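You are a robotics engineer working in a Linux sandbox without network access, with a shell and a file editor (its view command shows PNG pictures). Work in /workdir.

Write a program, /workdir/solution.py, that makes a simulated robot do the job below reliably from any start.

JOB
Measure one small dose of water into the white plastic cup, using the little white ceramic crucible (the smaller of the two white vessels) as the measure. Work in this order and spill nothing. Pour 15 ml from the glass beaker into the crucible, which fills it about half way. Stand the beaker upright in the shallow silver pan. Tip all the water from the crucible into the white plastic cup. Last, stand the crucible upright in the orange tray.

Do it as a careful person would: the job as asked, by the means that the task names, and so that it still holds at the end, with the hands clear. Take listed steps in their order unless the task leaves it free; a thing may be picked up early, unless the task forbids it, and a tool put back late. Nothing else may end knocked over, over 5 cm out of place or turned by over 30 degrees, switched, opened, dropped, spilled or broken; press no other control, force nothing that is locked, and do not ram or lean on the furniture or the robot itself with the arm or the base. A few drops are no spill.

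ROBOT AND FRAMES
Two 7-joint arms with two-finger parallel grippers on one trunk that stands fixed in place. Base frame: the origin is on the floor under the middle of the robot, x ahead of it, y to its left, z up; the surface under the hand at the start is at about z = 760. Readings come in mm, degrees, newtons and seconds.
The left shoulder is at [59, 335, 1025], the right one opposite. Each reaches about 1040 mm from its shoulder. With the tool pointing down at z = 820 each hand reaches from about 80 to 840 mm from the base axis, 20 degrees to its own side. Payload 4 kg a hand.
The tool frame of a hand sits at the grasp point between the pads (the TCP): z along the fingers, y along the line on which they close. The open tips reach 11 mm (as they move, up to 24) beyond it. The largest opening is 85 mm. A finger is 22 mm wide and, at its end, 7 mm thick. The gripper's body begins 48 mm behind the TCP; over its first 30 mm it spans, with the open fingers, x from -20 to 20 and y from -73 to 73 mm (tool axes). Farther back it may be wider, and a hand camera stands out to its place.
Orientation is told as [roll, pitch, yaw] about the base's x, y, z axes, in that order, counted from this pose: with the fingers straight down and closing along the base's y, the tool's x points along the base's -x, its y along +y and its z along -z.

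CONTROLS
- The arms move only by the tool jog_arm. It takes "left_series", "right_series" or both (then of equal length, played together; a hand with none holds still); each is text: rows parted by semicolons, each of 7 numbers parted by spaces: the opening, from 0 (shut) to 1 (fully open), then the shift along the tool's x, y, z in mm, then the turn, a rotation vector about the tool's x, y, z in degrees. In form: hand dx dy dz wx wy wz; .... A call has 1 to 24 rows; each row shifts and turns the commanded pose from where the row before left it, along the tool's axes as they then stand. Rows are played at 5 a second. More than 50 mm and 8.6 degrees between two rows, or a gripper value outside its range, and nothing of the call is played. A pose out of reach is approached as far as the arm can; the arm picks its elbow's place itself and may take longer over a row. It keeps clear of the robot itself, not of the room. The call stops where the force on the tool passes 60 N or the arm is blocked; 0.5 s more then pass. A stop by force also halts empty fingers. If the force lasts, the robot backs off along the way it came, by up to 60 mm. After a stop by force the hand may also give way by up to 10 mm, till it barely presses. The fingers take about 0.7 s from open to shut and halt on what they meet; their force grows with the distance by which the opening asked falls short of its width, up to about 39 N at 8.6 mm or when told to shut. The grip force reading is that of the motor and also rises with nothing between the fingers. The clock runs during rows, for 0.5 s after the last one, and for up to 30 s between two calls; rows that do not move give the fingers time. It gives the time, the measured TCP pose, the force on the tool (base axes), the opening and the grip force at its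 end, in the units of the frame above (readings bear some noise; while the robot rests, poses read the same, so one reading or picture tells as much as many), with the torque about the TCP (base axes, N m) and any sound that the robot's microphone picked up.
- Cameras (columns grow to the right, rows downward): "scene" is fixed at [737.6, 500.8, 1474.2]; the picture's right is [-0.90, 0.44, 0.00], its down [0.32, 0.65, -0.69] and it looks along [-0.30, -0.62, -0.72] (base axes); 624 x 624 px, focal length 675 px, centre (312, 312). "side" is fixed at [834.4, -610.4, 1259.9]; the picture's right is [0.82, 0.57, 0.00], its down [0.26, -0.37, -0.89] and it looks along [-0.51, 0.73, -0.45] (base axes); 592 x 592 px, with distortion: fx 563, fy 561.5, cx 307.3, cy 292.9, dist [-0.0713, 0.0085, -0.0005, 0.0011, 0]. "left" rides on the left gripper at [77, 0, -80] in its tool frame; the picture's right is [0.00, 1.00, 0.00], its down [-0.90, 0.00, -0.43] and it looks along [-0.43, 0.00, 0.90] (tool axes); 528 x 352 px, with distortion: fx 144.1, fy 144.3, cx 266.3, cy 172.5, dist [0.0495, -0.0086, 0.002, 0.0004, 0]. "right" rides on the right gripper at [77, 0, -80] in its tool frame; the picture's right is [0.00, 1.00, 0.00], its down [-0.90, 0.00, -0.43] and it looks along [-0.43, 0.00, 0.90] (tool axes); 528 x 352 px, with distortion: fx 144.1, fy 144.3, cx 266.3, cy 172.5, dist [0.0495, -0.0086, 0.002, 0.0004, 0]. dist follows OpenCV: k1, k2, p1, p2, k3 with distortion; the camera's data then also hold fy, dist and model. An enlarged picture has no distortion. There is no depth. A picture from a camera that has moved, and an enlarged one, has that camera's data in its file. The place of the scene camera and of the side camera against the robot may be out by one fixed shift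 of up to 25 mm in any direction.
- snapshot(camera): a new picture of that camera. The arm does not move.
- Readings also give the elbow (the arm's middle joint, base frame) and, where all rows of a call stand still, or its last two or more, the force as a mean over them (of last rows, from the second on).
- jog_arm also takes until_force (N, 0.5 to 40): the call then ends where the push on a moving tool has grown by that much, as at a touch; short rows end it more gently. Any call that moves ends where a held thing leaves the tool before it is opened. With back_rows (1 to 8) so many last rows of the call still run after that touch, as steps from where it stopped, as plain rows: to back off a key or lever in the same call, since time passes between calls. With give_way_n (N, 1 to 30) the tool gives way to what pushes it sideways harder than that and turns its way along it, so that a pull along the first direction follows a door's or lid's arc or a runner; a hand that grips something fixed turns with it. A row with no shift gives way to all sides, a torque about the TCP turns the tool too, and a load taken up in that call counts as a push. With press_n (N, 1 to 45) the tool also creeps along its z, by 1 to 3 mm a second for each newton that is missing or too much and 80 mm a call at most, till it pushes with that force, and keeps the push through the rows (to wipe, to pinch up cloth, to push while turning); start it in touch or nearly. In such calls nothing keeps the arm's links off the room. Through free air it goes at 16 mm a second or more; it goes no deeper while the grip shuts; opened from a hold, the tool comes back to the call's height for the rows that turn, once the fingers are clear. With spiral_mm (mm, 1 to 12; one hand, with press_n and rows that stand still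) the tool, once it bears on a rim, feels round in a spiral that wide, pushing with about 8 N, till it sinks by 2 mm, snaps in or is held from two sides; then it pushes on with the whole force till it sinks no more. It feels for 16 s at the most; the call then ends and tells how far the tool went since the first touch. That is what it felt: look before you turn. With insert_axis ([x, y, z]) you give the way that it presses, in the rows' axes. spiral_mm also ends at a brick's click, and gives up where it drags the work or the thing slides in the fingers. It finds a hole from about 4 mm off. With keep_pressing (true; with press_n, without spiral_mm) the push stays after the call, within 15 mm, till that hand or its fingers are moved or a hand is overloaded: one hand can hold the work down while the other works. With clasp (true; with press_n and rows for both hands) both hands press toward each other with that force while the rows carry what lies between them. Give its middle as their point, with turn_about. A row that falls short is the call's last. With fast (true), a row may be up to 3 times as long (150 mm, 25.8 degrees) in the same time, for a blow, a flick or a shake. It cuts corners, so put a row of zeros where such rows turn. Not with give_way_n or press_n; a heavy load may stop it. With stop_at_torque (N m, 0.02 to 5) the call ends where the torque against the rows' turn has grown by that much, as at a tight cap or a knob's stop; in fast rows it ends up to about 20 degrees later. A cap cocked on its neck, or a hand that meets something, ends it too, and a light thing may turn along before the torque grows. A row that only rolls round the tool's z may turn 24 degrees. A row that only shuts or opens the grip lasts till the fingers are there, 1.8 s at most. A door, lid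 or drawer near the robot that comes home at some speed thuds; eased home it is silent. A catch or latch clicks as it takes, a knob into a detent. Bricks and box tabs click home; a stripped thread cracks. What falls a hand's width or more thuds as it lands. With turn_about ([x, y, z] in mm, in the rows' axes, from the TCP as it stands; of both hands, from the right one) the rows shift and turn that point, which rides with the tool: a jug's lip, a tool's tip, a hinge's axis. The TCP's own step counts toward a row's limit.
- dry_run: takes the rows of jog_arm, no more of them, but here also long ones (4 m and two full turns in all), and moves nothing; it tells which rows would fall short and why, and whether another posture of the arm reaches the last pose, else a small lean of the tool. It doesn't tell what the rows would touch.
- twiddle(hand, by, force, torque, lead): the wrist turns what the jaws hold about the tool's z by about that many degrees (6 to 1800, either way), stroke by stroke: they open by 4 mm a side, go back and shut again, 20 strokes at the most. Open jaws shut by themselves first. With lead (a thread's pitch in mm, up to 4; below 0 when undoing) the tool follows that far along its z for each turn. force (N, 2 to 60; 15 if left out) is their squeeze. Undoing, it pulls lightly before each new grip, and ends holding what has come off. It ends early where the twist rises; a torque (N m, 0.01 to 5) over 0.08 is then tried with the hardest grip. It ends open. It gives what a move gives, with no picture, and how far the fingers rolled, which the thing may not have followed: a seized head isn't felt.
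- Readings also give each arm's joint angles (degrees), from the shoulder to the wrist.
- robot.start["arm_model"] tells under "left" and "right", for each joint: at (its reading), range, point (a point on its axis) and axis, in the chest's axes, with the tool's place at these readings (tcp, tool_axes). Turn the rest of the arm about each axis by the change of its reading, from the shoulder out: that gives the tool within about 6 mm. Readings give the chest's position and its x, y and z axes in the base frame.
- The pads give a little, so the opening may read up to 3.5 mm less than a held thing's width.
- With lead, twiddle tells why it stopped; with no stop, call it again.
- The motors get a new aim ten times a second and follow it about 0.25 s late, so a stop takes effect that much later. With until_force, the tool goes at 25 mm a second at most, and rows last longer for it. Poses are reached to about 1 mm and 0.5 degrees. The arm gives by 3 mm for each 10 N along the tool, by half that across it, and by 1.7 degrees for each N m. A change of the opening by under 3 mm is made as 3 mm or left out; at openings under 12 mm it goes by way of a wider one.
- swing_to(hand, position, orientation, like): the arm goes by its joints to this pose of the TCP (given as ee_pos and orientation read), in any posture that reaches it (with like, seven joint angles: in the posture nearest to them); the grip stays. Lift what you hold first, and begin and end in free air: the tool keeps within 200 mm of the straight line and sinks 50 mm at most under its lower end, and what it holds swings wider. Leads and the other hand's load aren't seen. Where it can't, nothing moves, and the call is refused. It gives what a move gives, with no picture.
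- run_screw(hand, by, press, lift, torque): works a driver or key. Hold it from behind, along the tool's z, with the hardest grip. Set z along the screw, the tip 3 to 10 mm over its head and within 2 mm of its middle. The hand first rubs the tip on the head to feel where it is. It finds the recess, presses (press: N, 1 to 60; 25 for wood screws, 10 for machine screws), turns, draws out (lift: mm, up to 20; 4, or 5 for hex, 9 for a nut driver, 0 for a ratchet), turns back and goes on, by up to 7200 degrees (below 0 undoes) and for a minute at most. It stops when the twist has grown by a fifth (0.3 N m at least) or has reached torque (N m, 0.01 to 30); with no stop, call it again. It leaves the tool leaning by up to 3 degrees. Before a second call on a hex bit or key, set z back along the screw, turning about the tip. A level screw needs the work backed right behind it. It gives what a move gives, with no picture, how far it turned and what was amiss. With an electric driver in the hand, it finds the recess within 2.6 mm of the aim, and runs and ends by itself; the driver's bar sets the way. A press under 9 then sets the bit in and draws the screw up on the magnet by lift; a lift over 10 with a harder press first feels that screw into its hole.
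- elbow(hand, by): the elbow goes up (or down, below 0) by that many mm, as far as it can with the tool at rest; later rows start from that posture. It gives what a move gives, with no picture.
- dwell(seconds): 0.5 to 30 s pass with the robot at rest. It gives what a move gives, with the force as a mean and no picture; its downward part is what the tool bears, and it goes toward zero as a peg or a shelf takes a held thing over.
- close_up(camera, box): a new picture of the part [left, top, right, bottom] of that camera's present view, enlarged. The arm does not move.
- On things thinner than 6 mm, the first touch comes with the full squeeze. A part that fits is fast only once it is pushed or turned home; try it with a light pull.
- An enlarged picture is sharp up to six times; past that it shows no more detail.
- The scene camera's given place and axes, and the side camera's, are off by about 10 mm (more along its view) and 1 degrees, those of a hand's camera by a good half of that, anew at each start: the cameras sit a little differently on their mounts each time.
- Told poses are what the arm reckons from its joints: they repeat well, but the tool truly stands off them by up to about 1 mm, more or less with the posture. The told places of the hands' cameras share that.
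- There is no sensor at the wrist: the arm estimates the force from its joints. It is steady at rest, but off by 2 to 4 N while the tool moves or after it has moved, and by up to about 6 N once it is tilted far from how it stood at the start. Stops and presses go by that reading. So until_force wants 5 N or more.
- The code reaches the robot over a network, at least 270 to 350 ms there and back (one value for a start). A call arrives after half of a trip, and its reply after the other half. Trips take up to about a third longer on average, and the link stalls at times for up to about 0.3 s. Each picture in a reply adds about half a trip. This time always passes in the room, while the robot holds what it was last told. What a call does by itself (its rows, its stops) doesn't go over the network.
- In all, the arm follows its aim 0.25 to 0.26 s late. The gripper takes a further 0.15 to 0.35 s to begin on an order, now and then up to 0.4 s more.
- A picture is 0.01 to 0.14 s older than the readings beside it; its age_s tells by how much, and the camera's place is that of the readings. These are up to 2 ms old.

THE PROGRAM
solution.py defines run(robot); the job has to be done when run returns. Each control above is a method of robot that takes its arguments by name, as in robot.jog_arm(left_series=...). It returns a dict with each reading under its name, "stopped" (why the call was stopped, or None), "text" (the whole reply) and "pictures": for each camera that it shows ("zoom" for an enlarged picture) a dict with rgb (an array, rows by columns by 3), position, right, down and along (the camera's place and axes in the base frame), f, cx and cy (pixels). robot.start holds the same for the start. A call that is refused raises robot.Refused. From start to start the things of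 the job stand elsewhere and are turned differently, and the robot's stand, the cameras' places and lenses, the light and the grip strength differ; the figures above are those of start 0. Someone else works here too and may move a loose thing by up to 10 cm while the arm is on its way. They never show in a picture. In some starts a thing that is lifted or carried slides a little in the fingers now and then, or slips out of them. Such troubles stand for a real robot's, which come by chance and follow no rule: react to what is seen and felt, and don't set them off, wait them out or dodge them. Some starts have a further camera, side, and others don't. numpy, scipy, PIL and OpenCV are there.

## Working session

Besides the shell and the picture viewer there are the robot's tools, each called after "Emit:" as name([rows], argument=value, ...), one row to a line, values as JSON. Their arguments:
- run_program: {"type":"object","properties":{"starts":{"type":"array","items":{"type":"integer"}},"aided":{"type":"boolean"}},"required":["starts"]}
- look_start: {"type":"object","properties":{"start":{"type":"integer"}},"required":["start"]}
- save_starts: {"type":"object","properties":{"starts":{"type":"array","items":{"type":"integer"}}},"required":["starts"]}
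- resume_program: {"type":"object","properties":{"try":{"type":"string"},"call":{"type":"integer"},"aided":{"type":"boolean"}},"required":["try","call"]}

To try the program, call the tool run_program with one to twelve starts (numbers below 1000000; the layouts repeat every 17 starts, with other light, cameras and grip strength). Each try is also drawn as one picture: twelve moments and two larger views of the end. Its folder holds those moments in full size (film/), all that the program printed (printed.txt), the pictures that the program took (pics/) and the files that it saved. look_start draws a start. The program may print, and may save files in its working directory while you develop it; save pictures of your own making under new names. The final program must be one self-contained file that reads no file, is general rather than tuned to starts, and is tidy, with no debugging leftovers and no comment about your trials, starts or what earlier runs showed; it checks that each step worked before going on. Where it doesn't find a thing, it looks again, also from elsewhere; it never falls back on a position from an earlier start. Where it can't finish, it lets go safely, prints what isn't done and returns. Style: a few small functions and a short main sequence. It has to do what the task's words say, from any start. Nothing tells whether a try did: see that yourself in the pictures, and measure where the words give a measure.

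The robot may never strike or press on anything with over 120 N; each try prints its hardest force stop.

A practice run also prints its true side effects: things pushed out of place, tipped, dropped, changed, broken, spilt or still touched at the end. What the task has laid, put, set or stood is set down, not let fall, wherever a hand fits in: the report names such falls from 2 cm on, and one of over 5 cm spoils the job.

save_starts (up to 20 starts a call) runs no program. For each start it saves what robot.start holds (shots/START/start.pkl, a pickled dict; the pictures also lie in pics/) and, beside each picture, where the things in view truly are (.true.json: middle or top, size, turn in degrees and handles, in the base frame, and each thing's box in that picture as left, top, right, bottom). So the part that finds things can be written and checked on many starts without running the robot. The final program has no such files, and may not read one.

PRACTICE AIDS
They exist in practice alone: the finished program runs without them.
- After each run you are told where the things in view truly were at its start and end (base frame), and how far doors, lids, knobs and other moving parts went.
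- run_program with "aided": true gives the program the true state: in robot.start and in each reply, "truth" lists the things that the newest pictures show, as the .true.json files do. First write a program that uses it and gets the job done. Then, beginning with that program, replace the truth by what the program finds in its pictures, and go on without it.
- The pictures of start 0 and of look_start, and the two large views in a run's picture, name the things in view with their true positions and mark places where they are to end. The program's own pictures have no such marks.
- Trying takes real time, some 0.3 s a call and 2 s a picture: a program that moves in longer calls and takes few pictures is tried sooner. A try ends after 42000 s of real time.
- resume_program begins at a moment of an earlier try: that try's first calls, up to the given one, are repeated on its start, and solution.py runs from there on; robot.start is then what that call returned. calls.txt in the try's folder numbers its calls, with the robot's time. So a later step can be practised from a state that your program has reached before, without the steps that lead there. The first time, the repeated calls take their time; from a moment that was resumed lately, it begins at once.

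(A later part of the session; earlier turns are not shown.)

```bash
cd /workdir; ls; ls dev dev/parts; cat dev/parts/10_base.py dev/parts/20_arm.py
```

```text
dev
lst.py
mont.py
pics
runs
shots
solution.py
start0
dev:
E.pkl
G.pkl
__pycache__
build.sh
cal1.py
coarse.py
collect.py
geo.py
ik.py
ov.py
ov2.py
parts
plandiag.py
plandiag2.py
plantest.py
pourx.py
prof.py
prof2.py
prof3.py
room.py
show.py
sol.py
tri.py
vis.py
vis2.py
vis3.py
vis4.py
vis5.py
vis6.py
x.py

dev/parts:
10_base.py
20_arm.py
30_vision.py
40_plan.py
"""Measure 15 ml of water into the plastic cup, with the crucible as the measure.

Units are mm, ml and degrees. A pose is [x, y, z, heading, lean]: the hand's camera is on the
side of the compass heading, and the fingers lean that way from straight down. A vessel is held
with its pouring side toward the camera, so lessening the lean tips it.
"""
from dataclasses import dataclass, field
from itertools import product

import cv2
import numpy as np
from scipy.optimize import brentq, least_squares, minimize
from scipy.signal import fftconvolve
from scipy.spatial.transform import Rotation

DOSE = 15.0
TABLE = 760.0
UP = np.array([0.0, 0.0, 1.0])
ALOFT = 910.0           # height at which the fingers, and what they hold, pass over everything
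REST = np.array([330, 420, 1000, 0, 0])     # of the left hand; the right hand's poses are mirrored
READY = np.array([400, 150, ALOFT, -45, 5])
TOUR = np.array([[380, 140, 950, -180, 0], [390, 140, ALOFT, -90, 15], [450, 140, ALOFT, 0, 20]])
ANGLES = np.arange(0, 360, 3.0)
AROUND = np.stack([np.cos(np.radians(ANGLES)), np.sin(np.radians(ANGLES)), 0 * ANGLES], 1)
FAINT = 0.012           # change of log brightness, per cell of a grid, that begins to count as an edge
FAR = 3000.0
KEEP_OUT = np.array([   # boxes as two corners, with room for where the robot stands
    [[-FAR, -FAR, 0], [FAR, FAR, TABLE - 8]],       # desk
    [[860, -FAR, 0], [FAR, FAR, FAR]],              # wall
    [[485, -540, 1280], [FAR, 170, FAR]],           # wall cabinet
    [[730, -FAR, 0], [FAR, -365, 1095]],            # monitor
    [[430, -FAR, 0], [FAR, -315, 790]],             # keyboard
    [[170, 350, 0], [FAR, FAR, 910]],               # bench
    [[250, 690, 0], [FAR, FAR, 1250]],              # instruments on the bench
    [[-FAR, -FAR, 0], [160, FAR, 880]],             # the robot's beam
    [[-60, -50, 0], [50, 50, FAR]]])                # the robot's mast


class Trouble(Exception):
    """A step did not work."""


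@dataclass
class Thing:
    """An open vessel: its shape, and where it was last seen."""
    name: str
    radius: float               # of the rim's middle line, or of the tray's corners
    height: float
    wall: float                 # width of the rim
    floor: float = 0.0          # height of the surface inside
    spout: float = 0.0          # how far it juts out
    half: tuple = (0.0, 0.0)    # half lengths of the straight sides
    xy: np.ndarray = None
    foot: float = 0.0           # height of what it stands on
    heading: float = 0.0        # of the spout or of the long side

    @property
    def top(self):
        return np.r_[self.xy, TABLE + self.foot + self.height]

    @property
    def gape(self):
        """How far the fingers open to take it or to let it go."""
        return min(85, 2 * self.radius + 17)

    def outline(self, angles, spout_at):
        """The rim's radius at these angles; plain if it is not known where the spout is."""
        return self.radius + (0 * angles if spout_at is None else
                              self.spout * np.exp(-(wrap(angles - spout_at) / 13) ** 2))

    def distance(self, points):
        """From the points to the vessel's wall."""
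        along, across = flat(self.heading), flat(self.heading + 90)
        offset = points - self.top
        x, y = abs(offset @ along) - self.half[0], abs(offset @ across) - self.half[1]
        outside = np.hypot(np.maximum(x, 0), np.maximum(y, 0)) + np.minimum(np.maximum(x, y), 0)
        return np.hypot(np.maximum(abs(outside - self.radius) - self.wall / 2, 0), np.maximum(offset[..., 2], 0))


@dataclass
class Grip:
    """How a vessel sits in the hand."""
    thing: Thing
    lean: float                 # the hand's lean at which the vessel is upright
    rim: np.ndarray             # the middle of its rim, in tool axes

    def pose(self, rim, heading, tilt=0.0):
        """The pose that puts the middle of the rim at this point."""
        turn = np.array([heading, self.lean - tilt])
        return np.r_[rim - tool_axes(turn) @ self.rim, turn]

    def above(self, xy, height, heading):
        """The pose that holds the vessel upright with its foot this high over the table."""
        return self.pose(np.r_[xy, TABLE + height + self.thing.height], heading)


def flat(heading):
    angle = np.radians(heading)
    return np.stack([np.cos(angle), np.sin(angle), 0 * angle], -1)


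def bearing(vector):
    return np.degrees(np.arctan2(vector[1], vector[0]))


def wrap(angle):
    return (angle + 180) % 360 - 180


def cos_sin(angle):
    return np.cos(np.radians(angle)), np.sin(np.radians(angle))


def tool_axes(pose):
    """The tool's axes, as columns, for poses that end in heading and lean."""
    ahead, (cos, sin) = flat(pose[..., -2]), cos_sin(pose[..., -1:])
    x, z = cos * ahead + sin * UP, sin * ahead - cos * UP
    return np.stack([x, np.cross(z, x), z], -1)


def backed_off(pose, distance):
    return pose - np.r_[tool_axes(pose)[:, 2] * distance, 0, 0]


def at_height(pose, z):
    return np.r_[pose[:2], z, pose[3:]]


class Arm:
    """One arm: its readings, its moves, and a model to rehearse them on."""

    def __init__(self, robot, side):
        self.robot, self.side, self.reading = robot, side, robot.start
        self.model = {key: np.array(value) for key, value in robot.start["arm_model"][side].items()}
        self.chest = np.array(robot.start["chest position"])
        self.mirror = np.array([1, 1, 1, 1, 1] if side == "left" else [1, -1, 1, -1, 1])
        self.heading = -180.0 * self.mirror[3]
        self.opening, self.grip = 1.0, None
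        self.lens = robot.start["pictures"][side]
        self.mount = self.axes.T @ (self.lens["position"] - self.position)
        self.mount_axes = self.axes.T @ np.stack([self.lens[k] for k in ("right", "down", "along")], 1)
        self.mount_error = np.zeros(6)

    def read(self, name):
        return np.array(self.reading[f"{self.side}_{name}"])

    @property
    def position(self):
        return self.read("ee_pos")

    @property
    def axes(self):
        turn = Rotation.from_euler("xyz", self.read("orientation"), degrees=True)
        return turn.as_matrix() * [-1, 1, -1]

    @property
    def pose(self):
        x, y, z = self.axes.T
        heading = self.heading + wrap(bearing(y) + 90 - self.heading)
        return np.r_[self.position, heading, np.degrees(np.arctan2(x[2], -z[2]))]

    def play(self, poses, **options):
        """One row for each pose, in one call. Tells whether the last pose was reached."""
        position, axes, rows = self.position, self.axes, []
        for pose in poses:
            turn = Rotation.from_matrix(axes.T @ tool_axes(pose)).as_rotvec(degrees=True)
            rows.append(" ".join(f"{v:.3f}" for v in [self.opening, *(pose[:3] - position) @ axes, *turn]))
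            position, axes = pose[:3], tool_axes(pose)
        self.reading = self.robot.jog_arm(**{f"{self.side}_series": ";".join(rows)}, **options)
        self.heading = min((pose[3] for pose in poses), key=lambda h: abs(wrap(h - self.pose[3])))
        return not self.reading["stopped"] and np.abs(self.pose - poses[-1]).max() < 4

    def glide(self, *poses, mm=None, degrees=None, **options):
        """Passes through the poses, easing in and out, at most so far in a row."""
        mm, degrees = mm or (22 if self.grip else 40), degrees or (6 if self.grip else 8)
        path = np.array([self.pose, *poses])
        steps = np.diff(path, axis=0)
        rows = np.maximum(np.linalg.norm(steps[:, :3], axis=1) / mm, np.linalg.norm(steps[:, 3:], axis=1) / degrees)
        marks = np.r_[0, np.cumsum(rows + 1e-6)]
        calls = int(marks[-1] // 14.5) + 1
        ease = np.linspace(0, 1, int(1.5 * marks[-1] / calls) + 3)[1:]
        for call in range(calls):
            times = (call + ease ** 2 * (3 - 2 * ease)) * marks[-1] / calls
            if not self.play(np.stack([np.interp(times, marks, column) for column in path.T], 1), **options):
                return False
        return True

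    def go(self, *poses, **options):
        """Goes to each pose in turn."""
        for pose in poses:
            if not (self.glide(pose, **options) or self.glide(pose, **options)):
                raise Trouble(f"the {self.side} arm did not get to {np.round(pose)}")

    def set_fingers(self, width):
        self.opening = min(1.0, width / 85)
        self.reading = self.robot.jog_arm(**{f"{self.side}_series": f"{self.opening:.3f} 0 0 0 0 0 0;" * 3
                                             + f"{self.opening:.3f} 0 0 0 0 0 0"})

    def swivel(self, angle):
        """Swivels the elbow in small steps while the hand stays."""
        position, orientation = self.position.tolist(), self.read("orientation").tolist()
        for joints in self.swivelled(self.read("joint angles")[None], self.pose[None], np.array([angle])):
            self.reading = self.robot.swing_to(hand=self.side, position=position, orientation=orientation,
                                               like=joints[0].tolist())

    def snapshot(self):
        return View(self.robot.snapshot(camera=self.side)["pictures"][self.side], self.mount_error)

    def close_up(self, centre, radius):
        """An enlarged view of what lies within the radius of the centre; None if that is out of sight."""
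        axes = self.axes @ self.mount_axes
        lens = dict(self.lens, position=self.position + self.axes @ self.mount,
                    right=axes[:, 0], down=axes[:, 1], along=axes[:, 2])
        pixels = View(lens, self.mount_error).pixels(centre + radius * AROUND)
        size = np.array(lens["rgb"].shape[1::-1])
        low, high = np.clip([pixels.min(0), pixels.max(0)], 0, size).astype(int)
        if np.any(high - low < 0.6 * np.ptp(pixels, axis=0)) or np.any(high - low < 12):
            return None
        reply = self.robot.close_up(camera=self.side, box=[*low.tolist(), *high.tolist()])
        return View(reply["pictures"]["zoom"], self.mount_error)

    def chain(self, joints):
        """For rows of joint angles: TCP, tool axes, and a point on and direction of each joint."""
        turn, shift, points, axes = np.eye(3)[None], self.chest[None], [], []
        for point, axis, angle in zip(self.model["point"], self.model["axis"], (joints - self.model["at"]).T):
            cos, sin = cos_sin(angle[:, None, None])
            spin = cos * np.eye(3) + sin * np.cross(np.eye(3), axis) + (1 - cos) * np.outer(axis, axis)
            joint = turn @ point + shift
            turn = turn @ spin
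            shift = joint - turn @ point
            points.append(turn @ point + shift)
            axes.append(turn @ axis)
        return (turn @ self.model["tcp"] + shift, turn @ self.model["tool_axes"].T,
                np.stack(points, 1), np.stack(axes, 1))

    def follow(self, joints, poses, swivel=0.0):
        """The least change of the joints toward the poses that also swivels the elbow by so much."""
        tcp, tool, points, axes = self.chain(joints)
        jacobian = np.concatenate([np.cross(axes, tcp[:, None] - points) / 300, axes], 2)
        turn = np.cross(tool, tool_axes(poses), axis=1).sum(2) / 2
        miss = np.c_[(poses[:, :3] - tcp) / 300, turn]
        across = jacobian.transpose(0, 2, 1)
        inverse = np.linalg.solve(across @ jacobian + 1e-4 * np.eye(6), across)
        change = np.degrees(np.einsum("nkj,nk->nj", inverse, miss))
        if np.any(swivel):
            idle = np.linalg.svd(across)[2][:, -1]
            line = points[:, 5] - points[:, 1]
            rate = np.einsum("nj,njk,nk->n", idle[:, :3], axes[:, :3], line) / np.linalg.norm(line, axis=1)
            change += idle * (swivel * rate / (rate ** 2 + 0.01))[:, None]
        return joints + np.clip(change, -30, 30)

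    def swivelled(self, joints, poses, angles):
        """The postures on the way as the elbow swivels round the line from shoulder to wrist."""
        for _ in range(int(np.abs(angles).max() // 10)):
            step = np.clip(angles, -10, 10)
            joints, angles = self.follow(self.follow(joints, poses, step), poses), angles - step
            yield joints

    def leeway(self, joints, poses, things, width, load):
        """Roughly in mm, how far each posture is from a collision, a joint's limit or falling short."""
        tcp, tool, points, _ = self.chain(joints)
        hand = np.array([[x, y * side, z, radius] for side in (-1, 1) for x, y, z, radius in (
            (0, width / 2 + 3, 8, 9), (0, width / 2 + 7, -15, 13), (0, width / 4 + 28, -55, 24), (68, 22, -165, 30))]
            + [[0, 0, z, 45] for z in (-100, -165, -235)] + [[-48, 0, -110, 28], [*self.mount - [0, 0, 10], 26]])
        hand_points = tcp[:, None] + hand[:, :3] @ tool.transpose(0, 2, 1)
        share = np.array([0, 0.25, 0.5, 0.75, 1])[:, None]
        links = np.concatenate([points[:, 3:4] * (1 - share) + points[:, 5:6] * share,
                                points[:, 3:4] * 0.7 + points[:, 1:2] * 0.3], 1)
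        body, radii = np.concatenate([hand_points, links], 1), np.r_[hand[:, 3], [52] * 6]
        other_arm = np.sort([[-FAR, 200, 0], [340, FAR, FAR]] * self.mirror[:3] * [1, -1, 1], 0)
        gaps = [np.linalg.norm(np.maximum(low - body, 0) + np.maximum(body - high, 0), axis=2) - radii
                for low, high in [*KEEP_OUT, other_arm]]
        gaps += [thing.distance(hand_points) - hand[:, 3] for thing in things]
        if load:
            spots, radius, obstacles = load
            gaps += [thing.distance(tcp[:, None] + spots @ tool.transpose(0, 2, 1)) - radius for thing in obstacles]
        low, high = self.model["range"].T
        gaps += [1.5 * (np.minimum(joints - low, high - joints) - 3), 0.7 * (joints[:, 3:4] - 18)]
        return np.concatenate(gaps, 1).min(1) - 5 * np.maximum(np.linalg.norm(poses[:, :3] - tcp, axis=1) - 4, 0)

    def rehearse(self, joints, swivels, paths, things, width=85, load=None):
        """Simulates paths, each after a swivel of the elbow: end joints, least leeway, joint travel."""
        least, travel = np.full(len(paths), np.inf), np.abs(swivels) * 2
        for joints in self.swivelled(joints, paths[:, 0], swivels):
            pass
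        for begin, end in zip(paths.transpose(1, 0, 2), paths.transpose(1, 0, 2)[1:]):
            count = int(np.max(np.abs(end - begin) / [45, 45, 25, 18, 10])) + 1
            for share in np.arange(1, count + 1) / count:
                poses = begin + (end - begin) * share
                before, joints = joints, self.follow(self.follow(joints, poses), poses)
                travel = travel + np.abs(joints - before).max(1)
                least = np.minimum(least, self.leeway(joints, poses, things, width, load))
        return joints, least, travel
```

```bash
cd /workdir; cat dev/parts/30_vision.py dev/parts/40_plan.py
```

```text
class View:
    """A picture and its camera, with the camera's known mounting error taken out."""

    def __init__(self, picture, error=np.zeros(6)):
        axes = np.stack([picture[key] for key in ("right", "down", "along")], 1)
        self.position = picture["position"] + axes @ error[:3]
        self.axes = axes @ Rotation.from_rotvec(error[3:], degrees=True).as_matrix()
        self.picture = picture

    def pixels(self, points):
        lens, local = self.picture, (points - self.position) @ self.axes
        x, y = np.moveaxis(local[..., :2] / np.maximum(local[..., 2:], 1), -1, 0)
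        k1, k2, p1, p2 = lens.get("dist", np.zeros(4))[:4]
        square = np.minimum(x * x + y * y, 4)
        scale = 1 + k1 * square + k2 * square ** 2
        x, y = (x * scale + 2 * p1 * x * y + p2 * (square + 2 * x * x),
                y * scale + 2 * p2 * x * y + p1 * (square + 2 * y * y))
        return np.stack([lens["cx"] + lens["f"] * x, lens["cy"] + lens.get("fy", lens["f"]) * y], -1)

    def colours(self, points, blur=0.6):
        """The logarithm of red, green and blue at a grid of points; NaN outside the picture."""
        image = cv2.GaussianBlur(np.log(self.picture["rgb"].astype("f4") + 20), (0, 0), blur)
        return cv2.remap(image, self.pixels(points).astype("f4"), None, cv2.INTER_LINEAR, borderValue=[np.nan] * 3)

    def onto(self, point, z):
        """Where the ray through the point meets the height z."""
        return self.position + (point - self.position) * (z - self.position[2]) / (point[2] - self.position[2])


def grid(low, high, cell, z):
    x, y = np.meshgrid(np.arange(low[0], high[0], cell), np.arange(low[1], high[1], cell))
    return np.stack([x, y, np.full_like(x, z)], -1, dtype=float)


SHARP=3.0;CLIP=1.5
def rim_scores(view, thing, points, sizes=(1,), spout_at=None):
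    """For each size and each point of a flat grid, how well sharp edges follow the thing's rim round it."""
    cell, grey = np.linalg.norm(points[0, 1] - points[0, 0]), view.colours(points).mean(2)
    slope = np.nan_to_num(cv2.Sobel(grey, -1, 1, 0) + 1j * cv2.Sobel(grey, -1, 0, 1)) / 8
    way = slope ** 2 / (cv2.GaussianBlur(abs(slope) ** 2, (0, 0), SHARP) + FAINT ** 2)
    way /= np.maximum(abs(way), CLIP)
    reach = int((max(sizes) * thing.radius + thing.spout + thing.wall) / cell) + 2
    y, x = np.mgrid[-reach:reach + 1, -reach:reach + 1] * cell
    angles = np.arctan2(-y, -x)
    radii = thing.outline(np.degrees(angles), spout_at)
    rings = [np.exp(-((abs(np.hypot(x, y) - size * radii) - thing.wall / 2) / cell) ** 2) for size in sizes]
    return np.array([fftconvolve(way, ring / ring.sum() * np.exp(-2j * angles), "same").real for ring in rings])


def orange(colours):
    red, green, blue = np.moveaxis(np.nan_to_num(colours), -1, 0)
    return (red - blue > 0.8) & (red - green > 0.25) & (green - blue > 0.15)


def presence(view, thing, points, cell):
    """For each point of a flat grid, how much it looks like the middle of the thing's top."""
    if thing.name == "tray":
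        return cv2.GaussianBlur(orange(view.colours(points)).astype(float), (0, 0), 30 / cell)
    return rim_scores(view, thing, points)[0]


def spot_rim(view, thing, centre, reach, slack, axes, spout_at):
    """The middle of the likeliest rim parallel to the plane of the axes, and its score."""
    cell = thing.radius / 70
    half = np.full(2, thing.radius * (1.15 + slack) + reach)
    local, sizes = grid(-half, half, cell, 0), np.linspace(1 - slack, 1 + slack, int(slack * 140) + 1)
    scores = rim_scores(view, thing, centre + local @ axes.T, sizes, spout_at)
    scores *= np.linalg.norm(local, axis=2) < reach
    size, row, column = np.unravel_index(scores.argmax(), scores.shape)
    return view.position + (centre + axes @ local[row, column] - view.position) / sizes[size], scores.max()


def trace_rim(view, centre, spokes, radii, wall):
    """Points along the middle of a rim that lies close to these radii, and how clear each is."""
    step = 0.125
    radii = radii[:, None] + np.arange(-20, 21) * step
    colours = view.colours(centre + radii[..., None] * spokes[:, None], blur=1.0)
    edges = np.nan_to_num(np.linalg.norm(np.gradient(colours, axis=1), axis=2))
    edges /= edges.max(1, keepdims=True) + 0.01
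    both = sum(np.roll(edges, side * round(wall / 2 / step), axis=1) for side in (-1, 1))[:, 14:-14]
    found = np.average(radii[:, 14:-14], 1, (both - both.min(1, keepdims=True)) ** 2 + 1e-9)
    return centre + found[:, None] * spokes, np.ptp(both, axis=1)


def fit_rim(view, thing, centre, reach, slack=0.03, axes=np.eye(3), spout_at=None):
    """The middle of the thing's rim near the centre, and a score up to 1.

    The rim may lie aside by the reach, and nearer or farther by the share `slack` of its distance.
    """
    def misses(middle):
        rays = points - view.position
        met = view.position + rays * ((middle - view.position) @ axes[:, 2] / (rays @ axes[:, 2]))[:, None]
        return (np.linalg.norm(met - middle, axis=1) - radii) * clear

    radii = thing.outline(ANGLES, spout_at)
    centre, score = spot_rim(view, thing, centre, reach, slack, axes, spout_at)
    for _ in range(2):
        points, clear = trace_rim(view, centre, AROUND @ axes.T, radii, thing.wall)
        centre = least_squares(misses, centre, loss="cauchy", f_scale=0.15).x
    return centre, score
@dataclass
class Course:
    """A rehearsed way through one or more stages of a job."""
    pose: np.ndarray
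    joints: np.ndarray
    grip: Grip
    cost: float = 0.0
    leeway: float = np.inf
    stages: list = field(default_factory=list)      # (swivel of the elbow, path, grip) for each


def headings(pose, step=15):
    """Headings that the wrist may be able to turn to."""
    return pose[3] + np.arange(-270, 271, step)


def between(pose, end, share):
    """A waypoint in front of the wall cabinet, with a share of the turn done."""
    x, y = (pose[:2] + end[:2]) / 2
    return np.r_[min(x, 390), np.clip(y, -220, 220), ALOFT, pose[3:] + share * (end - pose)[3:]]


def free_paths(end):
    """Stage: with an empty hand to a pose."""
    def options(pose, _):
        for share in (0.1, 0.5, 0.9):
            yield [between(pose, end, share), end], None, 0
    return options, None


def grasp_paths(thing):
    """Stage: over the thing, down beside it, and in along the fingers."""
    def options(pose, _):
        beaker = thing.name == "beaker"
        turns = thing.heading + np.array([-360, 0, 360]) if beaker else headings(pose, 20)
        for heading, lean, share in product(turns, (0, 10, 20, 30, 40) if beaker else (35, 45, 55), (0.2, 0.8)):
            cos, sin = cos_sin(lean)
            grip = Grip(thing, lean, np.array([sin, 0, -cos]) * (27 if beaker else 9))
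            held = grip.above(thing.xy, thing.foot, heading)
            near = backed_off(held, 75)
            over = at_height(near, ALOFT)
            if abs(heading - pose[3]) < 330:
                yield [between(pose, over, share), over, near, held], grip, abs(lean - (30 if beaker else 45)) / 100
    return options, thing


def tilted(grip, target, heading, tilt, gap=0.0):
    """The pose that has the held vessel's lip over the target, as low as is safe."""
    vessel, (cos, sin) = grip.thing, cos_sin(tilt)
    if vessel.name == "beaker":
        reach, short = 39.5, 3.0
        height = max(2 + vessel.height * cos - 4.5 * sin, target.height + 12) + max(0, 40 - tilt)
    else:
        reach, short = vessel.radius, 5.0
        height = target.height + max(5 + vessel.height * cos - 8 * sin, 10)
    lip = np.r_[target.xy, TABLE + height + gap] - short * flat(heading)
    return grip.pose(lip - reach * (cos * flat(heading) - sin * UP), heading, tilt)


def pour_paths(target, tilts):
    """Stage: up, across upright, round to a heading while beginning to tip, over, and back."""
    def options(pose, grip):
        for heading, swing in product(headings(pose), (-70, 0, 70)):
            arrival = at_height(grip.above(target.xy - 40 * flat(heading + swing)[:2], 0, heading + swing), ALOFT)
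            curve = [tilted(grip, target, heading, tilt) for tilt in tilts]
            turned = at_height(curve[0], ALOFT)
            yield [at_height(pose, ALOFT), arrival, turned, *curve, curve[0], turned], grip, abs(swing) / 1000
    return options, target


def place_paths(target):
    """Stage: upright, across to where the target is in view, over it, down, and out."""
    def options(pose, grip):
        for heading, swing in product(headings(pose), (-70, 0, 70)):
            risen = np.r_[pose[:2], ALOFT, pose[3] + swing, grip.lean]
            down = grip.above(target.xy, target.floor, heading)
            over, out = at_height(down, ALOFT), backed_off(down, 75)
            short = over - np.r_[(60 + 1.5 * grip.lean) * flat(heading), 0, 0]
            yield [risen, short, over, down, out, at_height(out, ALOFT)], grip, abs(swing) / 1000
    return options, target


def rehearse_stage(arm, courses, stage, things, swivels):
    """Extends each course by each option. Keeps the best few for each way of holding the vessel."""
    options, target = stage
    trials = [(course, swivel, np.array([course.pose, *path]), grip, bias) for course in courses
              for path, grip, bias in options(course.pose, course.grip) for swivel in swivels]
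    vessel, load = trials[0][3] and trials[0][3].thing, None
    others = [thing for thing in things if thing is not vessel]
    if courses[0].grip:
        depths = np.linspace(0.2, 0.85, 3)[:, None] * vessel.height
        spots = [grip.rim - depths * tool_axes(np.array([0, grip.lean]))[2] for _, _, _, grip, _ in trials]
        load = np.array(spots), vessel.radius + 4, [thing for thing in others if thing is not target]
    joints, leeway, travel = arm.rehearse(
        np.array([trial[0].joints for trial in trials]), np.array([trial[1] for trial in trials], float),
        np.array([trial[2] for trial in trials]), others, vessel.gape if vessel else 85, load)
    costs = np.exp(-np.maximum(leeway, -5) / 12) + np.maximum(-leeway, 0) / 2 + travel / 2500
    longer = [Course(path[-1], end, grip, course.cost + bias + cost, min(course.leeway, least),
                     course.stages + [(swivel, path[1:], grip)])
              for (course, swivel, path, grip, bias), end, least, cost in zip(trials, joints, leeway, costs)]
    kept = {}
    for course in sorted(longer, key=lambda course: course.cost):
        kind = kept.setdefault(course.grip and course.grip.lean, [])
        if len(kind) < 3 and all(abs(course.pose[3] - other.pose[3]) > 40 for other in kind):
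            kind.append(course)
    best = sorted((course for kind in kept.values() for course in kind), key=lambda course: course.cost)
    return [course for course in best if course.cost < best[0].cost + 3][:8]


def best_course(arm, stages, things):
    """The safest way through the stages from where the arm is."""
    courses = [Course(arm.pose, arm.read("joint angles"), arm.grip)]
    for stage in stages:
        swivels = (0, -20, 20) if courses[0].grip else (0, -20, 20, -40, 40, -70, 70)
        courses = rehearse_stage(arm, courses, stage, things, swivels)
    return courses[0]
```

```bash
cd /workdir; cat dev/collect.py dev/plantest.py dev/coarse.py; cat dev/build.sh
```

```text
import sys,pickle,time,os; sys.path.insert(0,'/workdir/dev')
from sol import *
from plantest import mk,NM,desc,bjob,cjob
np.set_printoptions(suppress=True,precision=1,linewidth=200)
class Proxy:
    def __init__(s,robot):
        s.r=robot; s.start=robot.start; s.Refused=robot.Refused; s.n=0; s.tag=''; s.truth={}; s.last=robot.start; s.log=open('log.txt','w'); s.see(robot.start); s.extra={}
        pickle.dump(robot.start,open('start.pkl','wb'))
    def see(s,r):
        t=r.get('truth') or []
        if isinstance(t,dict): t=t.get('things',[])
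        for x in t: s.truth[x['name']]=x
    def __getattr__(s,name):
        def call(**kw):
            r=getattr(s.r,name)(**kw); s.n+=1; s.see(r)
            if r.get('pictures'):
                pickle.dump(dict(pic=list(r['pictures'].values())[0],state={k:v for k,v in s.last.items() if k!='pictures'},truth=dict(s.truth),kw=kw,**s.extra),open('p%03d_%s.pkl'%(s.n,s.tag),'wb'))
            else:
                s.last=r; h=kw.get('hand') or ('left' if 'left_series' in kw else 'right')
                if h+'_ee_pos' in r: print(s.n,'%.1f'%r['clock'],name,h,kw.get('by',''),r[h+'_ee_pos'],r[h+'_orientation'],r[h+'_joint angles'],r[h+'_gripper_width'],r[h+'_wrist_force'],r['stopped'],file=s.log,flush=True)
            return r
        return call
def run(robot):
    R=Proxy(robot); T=mk(); things=list(T.values()); L,Rt=Arm(R,'left'),Arm(R,'right')
    def upd(*ts):
        for t in ts:
            x=R.truth[NM[t.name]]; xy=np.array(x['centre'][:2])
            if t.xy is not None and np.linalg.norm(xy-t.xy)>6: print('MOVED',t.name,t.xy,xy,R.n,R.tag)
            t.xy=xy; t.heading=wrap(x['yaw']+180)
    def look(a,t,tag,m=14):
        R.tag=f'{tag}_{a.side}_{t.name}'; a.close_up(t.top,t.radius+sum(t.half[:1])*1.2+m); upd(t)
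    def inhand(a,tag):
        R.tag=f'{tag}_{a.side}_{a.grip.thing.name}'; R.extra=dict(grip=(a.grip.lean,a.grip.rim)); a.close_up(a.position+a.axes@a.grip.rim,a.grip.thing.radius+12)
        g=a.grip; up=-tool_axes(np.array([0,g.lean]))[2]*-1; c=a.axes.T@(np.array(R.truth[NM[g.thing.name]]['centre'])-a.position)+up*g.thing.height/2; d=c-g.rim
        if np.linalg.norm(d)>2.5: print('SLID',tag,g.thing.name,d,'down %.1f'%(-d@up)); g.rim=c
        return np.linalg.norm(d)
    def begin(a,stages):
        c=best_course(a,stages,things); lift,path,grip=c.stages[0]
        if grip: print(a.side,desc(c),file=R.log)
        if c.leeway<-10: raise Trouble('no plan %.0f'%c.leeway)
        a.lift_elbow(lift); return path,grip
    def park(a): a.go(*begin(a,[free_paths(REST*a.mirror)])[0])
    def pick(a,t,later):
        path,grip=begin(a,[grasp_paths(t)]+later); a.set_fingers(t.gape); a.go(*path[:2]); look(a,t,'over'); a.go(path[2]); look(a,t,'near'); path[3]=grip.above(t.xy,t.foot,path[3][3]); a.go(backed_off(path[3],70))
        a.go(path[3],mm=8,until_force=10); look(a,t,'at'); a.set_fingers(0); a.grip=grip; inhand(a,'shut')
        ok=a.glide(a.pose+[0,0,25,0,0],mm=6); d=inhand(a,'raised')
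        if ok and d<8: ok=a.glide(at_height(a.pose,ALOFT),mm=14); d=inhand(a,'lifted')
        if not ok or d>8:
            print('regrasp',a.reading['stopped']); down=grip.above(t.xy,0,a.pose[3])
            if ok: a.go(down+[0,0,6,0,0]); a.glide(down-[0,0,6,0,0],mm=1.5,until_force=6)
            a.set_fingers(t.gape); a.grip=None; a.go(backed_off(a.pose,75)); a.go(at_height(a.pose,ALOFT)); look(a,t,'again'); pick(a,t,later)
    def place(a,t):
        path,grip=begin(a,[place_paths(t)]); a.go(*path[:2])
        if t.name in T: look(a,t,'short')
        inhand(a,'carried'); path[3]=grip.above(t.xy,t.floor,path[3][3]); a.go(at_height(path[3],ALOFT)); a.go(path[3]+[0,0,8,0,0]); a.glide(path[3]-[0,0,6,0,0],mm=1.5,until_force=6); print('touch %.1f'%(a.pose[2]-path[3][2]),bool(a.reading['stopped']),end='; ')
        a.set_fingers(grip.thing.gape); a.grip=None; a.go(path[4],mm=15); grip.thing.xy=t.xy; grip.thing.foot=t.floor; look(a,grip.thing,'placed')
        if t.name in T: look(a,t,'placed')
        a.go(path[5]); park(a)
    def pour(a,t,tilts,later,n):
        path,grip=begin(a,[pour_paths(t,tilts)]+later); a.go(*path[:3]); look(a,t,'turned'); inhand(a,'turned'); path[3:3+n]=[tilted(grip,t,path[3][3],x) for x in tilts[:n]]
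        a.glide(*path[3:3+n],mm=10,degrees=4); look(a,t,'tilt',8); inhand(a,'tilt'); a.glide(*path[3:2+n][::-1],path[-1],mm=10,degrees=4)
    upd(*things)
    Rt.go(np.array([350,-300,1080,180,0.]))
    for a in (L,Rt):
        for i,p in enumerate(TOUR*a.mirror):
            a.go(p); R.tag=f'tour{i}_{a.side}'; a.snapshot()
            for t in things: look(a,t,f'tour{i}',25)
        park(a)
    R.tag='scene'; R.snapshot(camera='scene')
    if best_course(Rt,bjob(T),things).leeway<0:
        pts=grid((440,-150),(560,50),10,TABLE).reshape(-1,3); room=np.min([t.distance(pts) for t in things],0)
        spot=Thing('spot',0,0,0,xy=pts[np.argmax(np.minimum(room,100)-np.linalg.norm(pts[:,:2]-[480,-60],axis=1)/5),:2])
        pick(L,T['crucible'],[place_paths(spot)]); place(L,spot)
    pick(Rt,T['beaker'],bjob(T)[1:]); pour(Rt,T['crucible'],(30,40,52,63),bjob(T)[2:],2); place(Rt,T['pan'])
    a=min((L,Rt),key=lambda a:best_course(a,cjob(T),things).cost+(a is Rt))
    pick(a,T['crucible'],cjob(T)[1:]); pour(a,T['cup'],(30,50,80,110),cjob(T)[2:],4); place(a,T['tray'])
import sys,pickle,time; sys.path.insert(0,'/workdir/dev')
from sol import *
from geo import truth
np.set_printoptions(suppress=True,precision=0,linewidth=200)
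class R: pass
def mk():
    return dict(beaker=Thing('beaker',34.2,95,2.5,spout=3.3),crucible=Thing('crucible',20.15,40,1.4),cup=Thing('cup',31.6,61,0.8),pan=Thing('pan',44.3,15,0.7,4),tray=Thing('tray',3,24,2,4,half=(53.5,33.5)))
NM={'beaker':'lab beaker','crucible':'crucible','cup':'plastic cup','pan':'weighing pan','tray':'small sample tray'}
def setup(s):
    r=R(); r.start=pickle.load(open(f'/workdir/shots/{s}/start.pkl','rb')); T=mk(); tr=truth(s)
    for k,t in T.items(): t.xy=np.array(tr[NM[k]]['centre'][:2]); t.heading=wrap(tr[NM[k]]['yaw']+180)
    return r,T
def put(arm,pose):
    j=arm.read('joint angles')[None]; j,l,t=arm.rehearse(j,np.zeros(1),np.array([[arm.pose,pose]]),[])
    arm.reading=dict(arm.reading); s=arm.side
    arm.reading[s+'_joint angles']=j[0]; arm.reading[s+'_ee_pos']=pose[:3]; arm.heading=pose[3]
    arm.reading[s+'_orientation']=Rotation.from_matrix(tool_axes(pose)*[-1,1,-1]).as_euler('xyz',degrees=True)
def desc(c): return 'cost %.2f lee %.0f lean %d '%(c.cost,c.leeway,c.grip.lean)+' '.join('(%d h%d)'%(l,p[-1][3]) for l,p,g in c.stages)
def bjob(T): return [grasp_paths(T['beaker']),pour_paths(T['crucible'],(30,42,52,63)),place_paths(T['pan'])]
def cjob(T): return [grasp_paths(T['crucible']),pour_paths(T['cup'],(30,50,80,110)),place_paths(T['tray'])]
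import sys; sys.path.insert(0,'/workdir/dev')
from plantest import *
import glob
def maps(views,t,slack):
    pts=grid((300,-370),(870,380),2.,TABLE+t.height)
    out=[]
    for k,v in views.items():
        m=presence(v,t,pts,2.); n=slack.get(k,6)
        out.append(cv2.GaussianBlur(cv2.dilate(m,cv2.getStructuringElement(cv2.MORPH_ELLIPSE,(2*n+1,)*2)),(0,0),3))
    return pts,np.array(out)
if __name__=='__main__':
  for s in sorted(int(f.split('/')[-1]) for f in glob.glob('/workdir/shots/*')):
    r,T=setup(s); views={k:View(p) for k,p in r.start['pictures'].items()}; line='%2d %d'%(s,len(views))
    for k,t in T.items():
        pts,M=maps(views,t,{'scene':12,'side':12,'left':8,'right':8}); m=M.mean(0)
        d=np.linalg.norm(pts[...,:2]-t.xy,axis=2); near=d<25; i=np.where(near,m,-9).argmax()
        free=np.all([np.linalg.norm(pts[...,:2]-o.xy,axis=2)>45 for o in T.values()],0)
        line+=' | %s %.2f oth %.2f bg %.2f e%2d'%(k[:3],m.flat[i],m[(d>45)&~free].max(),m[free].max(),d.flat[i])
    print(line)
cd /workdir; cat dev/parts/*.py > dev/sol.py
```

```bash
cd /workdir; cat dev/vis.py dev/vis2.py dev/vis3.py; cat dev/pourx.py; cat dev/show.py; cat dev/geo.py | head -60
```

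```text
import sys; sys.path.insert(0,'/workdir/dev')
from plantest import *
import glob,os
np.set_printoptions(suppress=True,precision=1,linewidth=200)
def load(pat): 
    for f in sorted(glob.glob(pat)):
        d=pickle.load(open(f,'rb')); d['f']=f; d['tag']=os.path.basename(f)[5:-4].split('_'); yield d
def tru(d,name):
    x=d['truth'][NM[name]]; t=mk()[name]; t.xy=np.array(x['centre'][:2],float); t.heading=wrap(x['yaw']+180); t.xy=t.xy-(2*flat(t.heading)[:2] if name=='beaker' else 0); t.foot=round((x['centre'][2]-t.height/2-760)/4)*4 if name in('beaker','crucible') else 0; return t
def solve(S):
    names=sorted({s[0] for s in S})
    def res(e):
        out=[]
        for n in names:
            P=[]
            for m,pic,local,z in S:
                if m==n: v=View(pic,e); P.append(v.onto(v.position+v.axes@local,z)[:2])
            out+=list((P-np.mean(P,0)).ravel())
        return np.r_[out,e/[15,15,15,1.5,1.5,1.5]]
    r=least_squares(res,np.zeros(6),loss='soft_l1'); return r.x,r.fun[:-6]
def calib(run,side,verbose=False):
    S=[]
    for d in load(f'{run}/p*_tour?_{side}_*.pkl'):
        if d['tag'][2]=='tray': continue
        t=tru(d,d['tag'][2]); v=View(d['pic']); c,sc=fit_rim(v,t,t.top,reach=30)
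        if verbose: print(d['tag'],'%.2f'%sc,v.onto(c,t.top[2])-t.top,'dist %.0f'%np.linalg.norm(c-v.position),'z %.1f'%(c[2]-t.top[2]))
        if sc>.5: S.append((t.name,d['pic'],(c-v.position)@v.axes,t.top[2]))
    e,r=solve(S); return e,r,len(S)
RUNS=sorted(glob.glob('/workdir/runs/009_*')+glob.glob('/workdir/runs/010_*'))
if __name__=='__main__':
    E={}
    for run in RUNS:
        for side in('left','right'):
            t0=time.time(); e,r,n=calib(run,side,run==RUNS[1] and side=='right'); E[run,side]=e; print(run[-11:],side,n,e,'rms %.2f max %.1f'%(r.std(),abs(r).max()),'%.1fs'%(time.time()-t0))
    pickle.dump(E,open('/workdir/dev/E.pkl','wb'))
from vis import *
from collections import defaultdict
import warnings; warnings.simplefilter('ignore')
def standing(d):
    tag,side,name=d['tag']
    return not(name=='tray' or tag in('shut','raised','lifted','carried') or (tag in('turned','tilt') and (name=='beaker' or 'grip' in d and name=='crucible' and d['grip'][1]@d['grip'][1]<300)) or (tag,name) in(('placed','pan'),('tilt','cup')))
def sightings(run,side,e,slack):
    S=[]
    for d in load(f'{run}/p*_*_{side}_*.pkl'):
        if not standing(d): continue
        t=tru(d,d['tag'][2]); v=View(d['pic'],e); c,sc=fit_rim(v,t,t.top,25 if d['tag'][0][:4]=='tour' else 14,slack)
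        S.append(dict(t=t,pic={k:x for k,x in d['pic'].items() if k!='rgb'},local=(c-v.position)@v.axes,sc=sc,tag=d['tag'][0],f=d['f']))
    return S
def gold(S):
    def res(e):
        out=[]
        for s in S:
            if s['sc']>.35: v=View(s['pic'],e); q=(s['t'].top-v.position)@v.axes; out+=list(np.cross(q,s['local']/np.linalg.norm(s['local'])))
        return np.array(out)
    r=least_squares(res,np.zeros(6),loss='soft_l1'); return r.x,r.fun
if __name__=='__main__':
  G={};A={}; out=defaultdict(list)
  for run in RUNS:
    for side in('left','right'):
        e=np.zeros(6)
        for i in range(2): S=sightings(run,side,e,(.06,.03)[i]); e,r=gold(S)
        G[run,side]=e; A[run,side]=S
        for s in S:
            v=View(s['pic'],e); t=s['t']; q=(t.top-v.position)@v.axes
            if s['sc']>.35: out[t.name,s['tag'][:4]=='tour'].append((t.radius*np.linalg.norm(q)/np.linalg.norm(s['local']),np.linalg.norm(np.cross(q,s['local']/np.linalg.norm(s['local']))),s['sc']))
            if s['sc']>.35 and (abs(out[t.name,s['tag'][:4]=='tour'][-1][0]/t.radius-1)>.03 or out[t.name,s['tag'][:4]=='tour'][-1][1]>2): print(s['f'][14:],'%.2f'%s['sc'],np.array(out[t.name,s['tag'][:4]=='tour'][-1]))
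            if s['sc']<=.35: print('low',s['f'][18:-4],'%.2f'%s['sc'],'%.1f'%np.linalg.norm(np.cross(q,s['local']/np.linalg.norm(s['local']))))
  for k,v in sorted(out.items()): a=np.array(v); print(k,len(a),'r',*['%.2f'%x for x in np.percentile(a[:,0],[0,10,50,90,100])],'err',np.percentile(a[:,1],[50,90,100]),'sc',np.percentile(a[:,2]*100,[0,5,20,50]))
  pickle.dump((G,A),open('/workdir/dev/G.pkl','wb'))
from vis2 import *
G,A=pickle.load(open('/workdir/dev/G.pkl','rb'))
def solve(S,wr):
    names=sorted({s['t'].name for s in S})
    def res(x):
        out=[]
        for s in S:
            v=View(s['pic'],x[:6]); i=names.index(s['t'].name); q=(np.r_[x[6+2*i:8+2*i],s['t'].top[2]]-v.position)@v.axes; n=np.linalg.norm(s['local'])
            out+=[*np.cross(q,s['local']/n)/.6,(np.linalg.norm(q)/n-1)/wr]
        return np.r_[out,x[:6]/[5,5,5,.5,.5,.5]]
    x0=np.r_[np.zeros(6),np.concatenate([[s['t'].xy for s in S if s['t'].name==n][0] for n in names])]
    return least_squares(res,x0,loss='soft_l1').x[:6]
if __name__=='__main__':
  for w in (1.8,2.1,2.4,2.7):
    sc=[]
    for d in load('/workdir/runs/010_*/p*_near_*_crucible.pkl'):
        t=tru(d,'crucible'); t.wall=w; v=View(d['pic'],G[os.path.dirname(d['f']),d['tag'][1]]); c,_,s=fit_rim(v,t,t.top,10); sc.append((s,c[2]-t.top[2]))
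    print(w,np.mean(sc,0)*[100,1],np.std(sc,0)*[100,1])
  for wr in (.005,.01,.02,1):
    errs=[];dz=[]
    for k,S in A.items():
        e=solve([s for s in S if s['tag'][:4]=='tour' and s['sc']>.4],wr)
        for s in S:
            if s['tag'][:4]!='tour' and s['sc']>.4:
                v=View(s['pic'],e); errs.append(np.linalg.norm(v.onto(v.position+v.axes@s['local'],s['t'].top[2])-s['t'].top)); dz.append(abs((v.position+v.axes@s['local'])[2]-s['t'].top[2]))
        if wr==.01: print(k[0][-8:],k[1],e-G[k])
    print(wr,np.percentile(errs,[50,90,100]),np.percentile(dz,[50,90,100]))
from x import *
def setup(robot,off,gap=2):
    b=B(robot); b.q['right']=np.array([420,62,898,0,30.]); b.cmd['right']=(b.q['right'][:3],axes(0,30))
    b.q['left']=np.array([468,200,860,90,-45.])
    def at(t):
        c,s=np.cos(np.radians(t)),np.sin(np.radians(t))
        return np.array([468+off-27*s-39*c,62,max(760+gap+68*c+35*s,800+10-27*c+39*s)+max(0,46-t)*1.2,0,30-t])
    return b,at
def side(b,n): return b.box('left',[222,166,286,220],n)
def top(b,n): return b.box('right',[215,85,315,185],n)
def finish(b,at,t):
    b.play('right',[at(t) for t in np.arange(t,20,-3)])
    b.go('right',[330,62,950,0,10],mm=15,deg=3)
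    b.box('right',[120,20,420,200],'wet')
    b.box('scene',[266,290,466,490],'wet_s')
import pickle,cv2,numpy as np,sys,glob
sys.path.insert(0,'/workdir')
from mont import mont
def get(f):
    if f.endswith('.png') or f.endswith('.jpg'): return cv2.imread(f)
    r=pickle.load(open(f if f.endswith('.pkl') else f+'.pkl','rb'))
    return (r['pic'] if 'pic' in r else list(r['pictures'].values())[0])['rgb'][...,::-1].copy()
def show(files,cols=3,out='/tmp/a.png',sz=(400,270)):
    ims=[]
    for f in files:
        p=get(f) if isinstance(f,str) else f
        k=min(sz[0]/p.shape[1],sz[1]/p.shape[0])
        p=cv2.resize(p,None,fx=k,fy=k,interpolation=cv2.INTER_AREA)[:sz[1],:sz[0]]
        q=np.zeros((sz[1],sz[0],3),np.uint8); q[:p.shape[0],:p.shape[1]]=p
        if isinstance(f,str): cv2.putText(q,f.split('start')[-1][:-4],(3,14),0,.45,(0,255,255),1)
        ims.append(q)
    cv2.imwrite(out,mont(ims,cols))
if __name__=='__main__':
    show([f for n in sys.argv[2:] for f in sorted(glob.glob('/workdir/runs/'+n))],int(sys.argv[1]))
import pickle,cv2,numpy as np,json,glob,sys
def proj(c,X):
    v=np.asarray(X,float)-c['position']; z=v@c['along']; x=v@c['right']/z; y=v@c['down']/z
    k=c.get('dist',[0,0,0,0]); q=x*x+y*y; m=1+k[0]*q+k[1]*q*q
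    return np.stack([c['cx']+c['f']*(x*m+2*k[2]*x*y+k[3]*(q+2*x*x)),c['cy']+c.get('fy',c['f'])*(y*m+k[2]*(q+2*y*y)+2*k[3]*x*y)],-1)
def circ(c,r,n=72):
    a=np.linspace(0,2*np.pi,n,endpoint=False); return np.asarray(c,float)+r*np.stack([np.cos(a),np.sin(a),0*a],-1)
def samp(im,uv): return cv2.remap(im,uv[...,0].astype('f4').reshape(1,-1),uv[...,1].astype('f4').reshape(1,-1),cv2.INTER_LINEAR).reshape(uv.shape[:-1]+im.shape[2:])
def truth(s):
    th={}
    for f in glob.glob(f'/workdir/shots/{s}/pics/*.true.json'):
        for t in json.load(open(f))['things']: th[t['name']]=t
    return th
if __name__=='__main__':
  for s in range(20):
    d=pickle.load(open(f'shots/{s}/start.pkl','rb')); b=np.array(truth(s)['lab beaker']['centre']); out=[]
    for cam in('scene','side'):
        c=d['pictures'][cam]; im=c['rgb'].astype('f4'); g=cv2.GaussianBlur(im.mean(2),(0,0),.7); bl=cv2.GaussianBlur(np.log((im[...,2]+5)/(im[...,0]+5)),(0,0),1)
        R=[proj(c,circ([b[0],b[1],855],r)) for r in(31,34.5,38)]
        best=max(((np.mean(np.minimum(samp(g,R[0]+[u,v]),samp(g,R[2]+[u,v]))-samp(g,R[1]+[u,v]))),u,v) for u in np.arange(-30,31,1.) for v in np.arange(-30,31,1.))
        o=np.array(best[1:])
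        sc=[(np.mean(samp(bl,proj(c,circ([b[0],b[1],760+h],29))+o)-samp(bl,proj(c,circ([b[0],b[1],760+h],37))+o)),h) for h in np.arange(25,80,.5)]
        out.append(max(sc)[1])
    print(s,out,end='; ')
```

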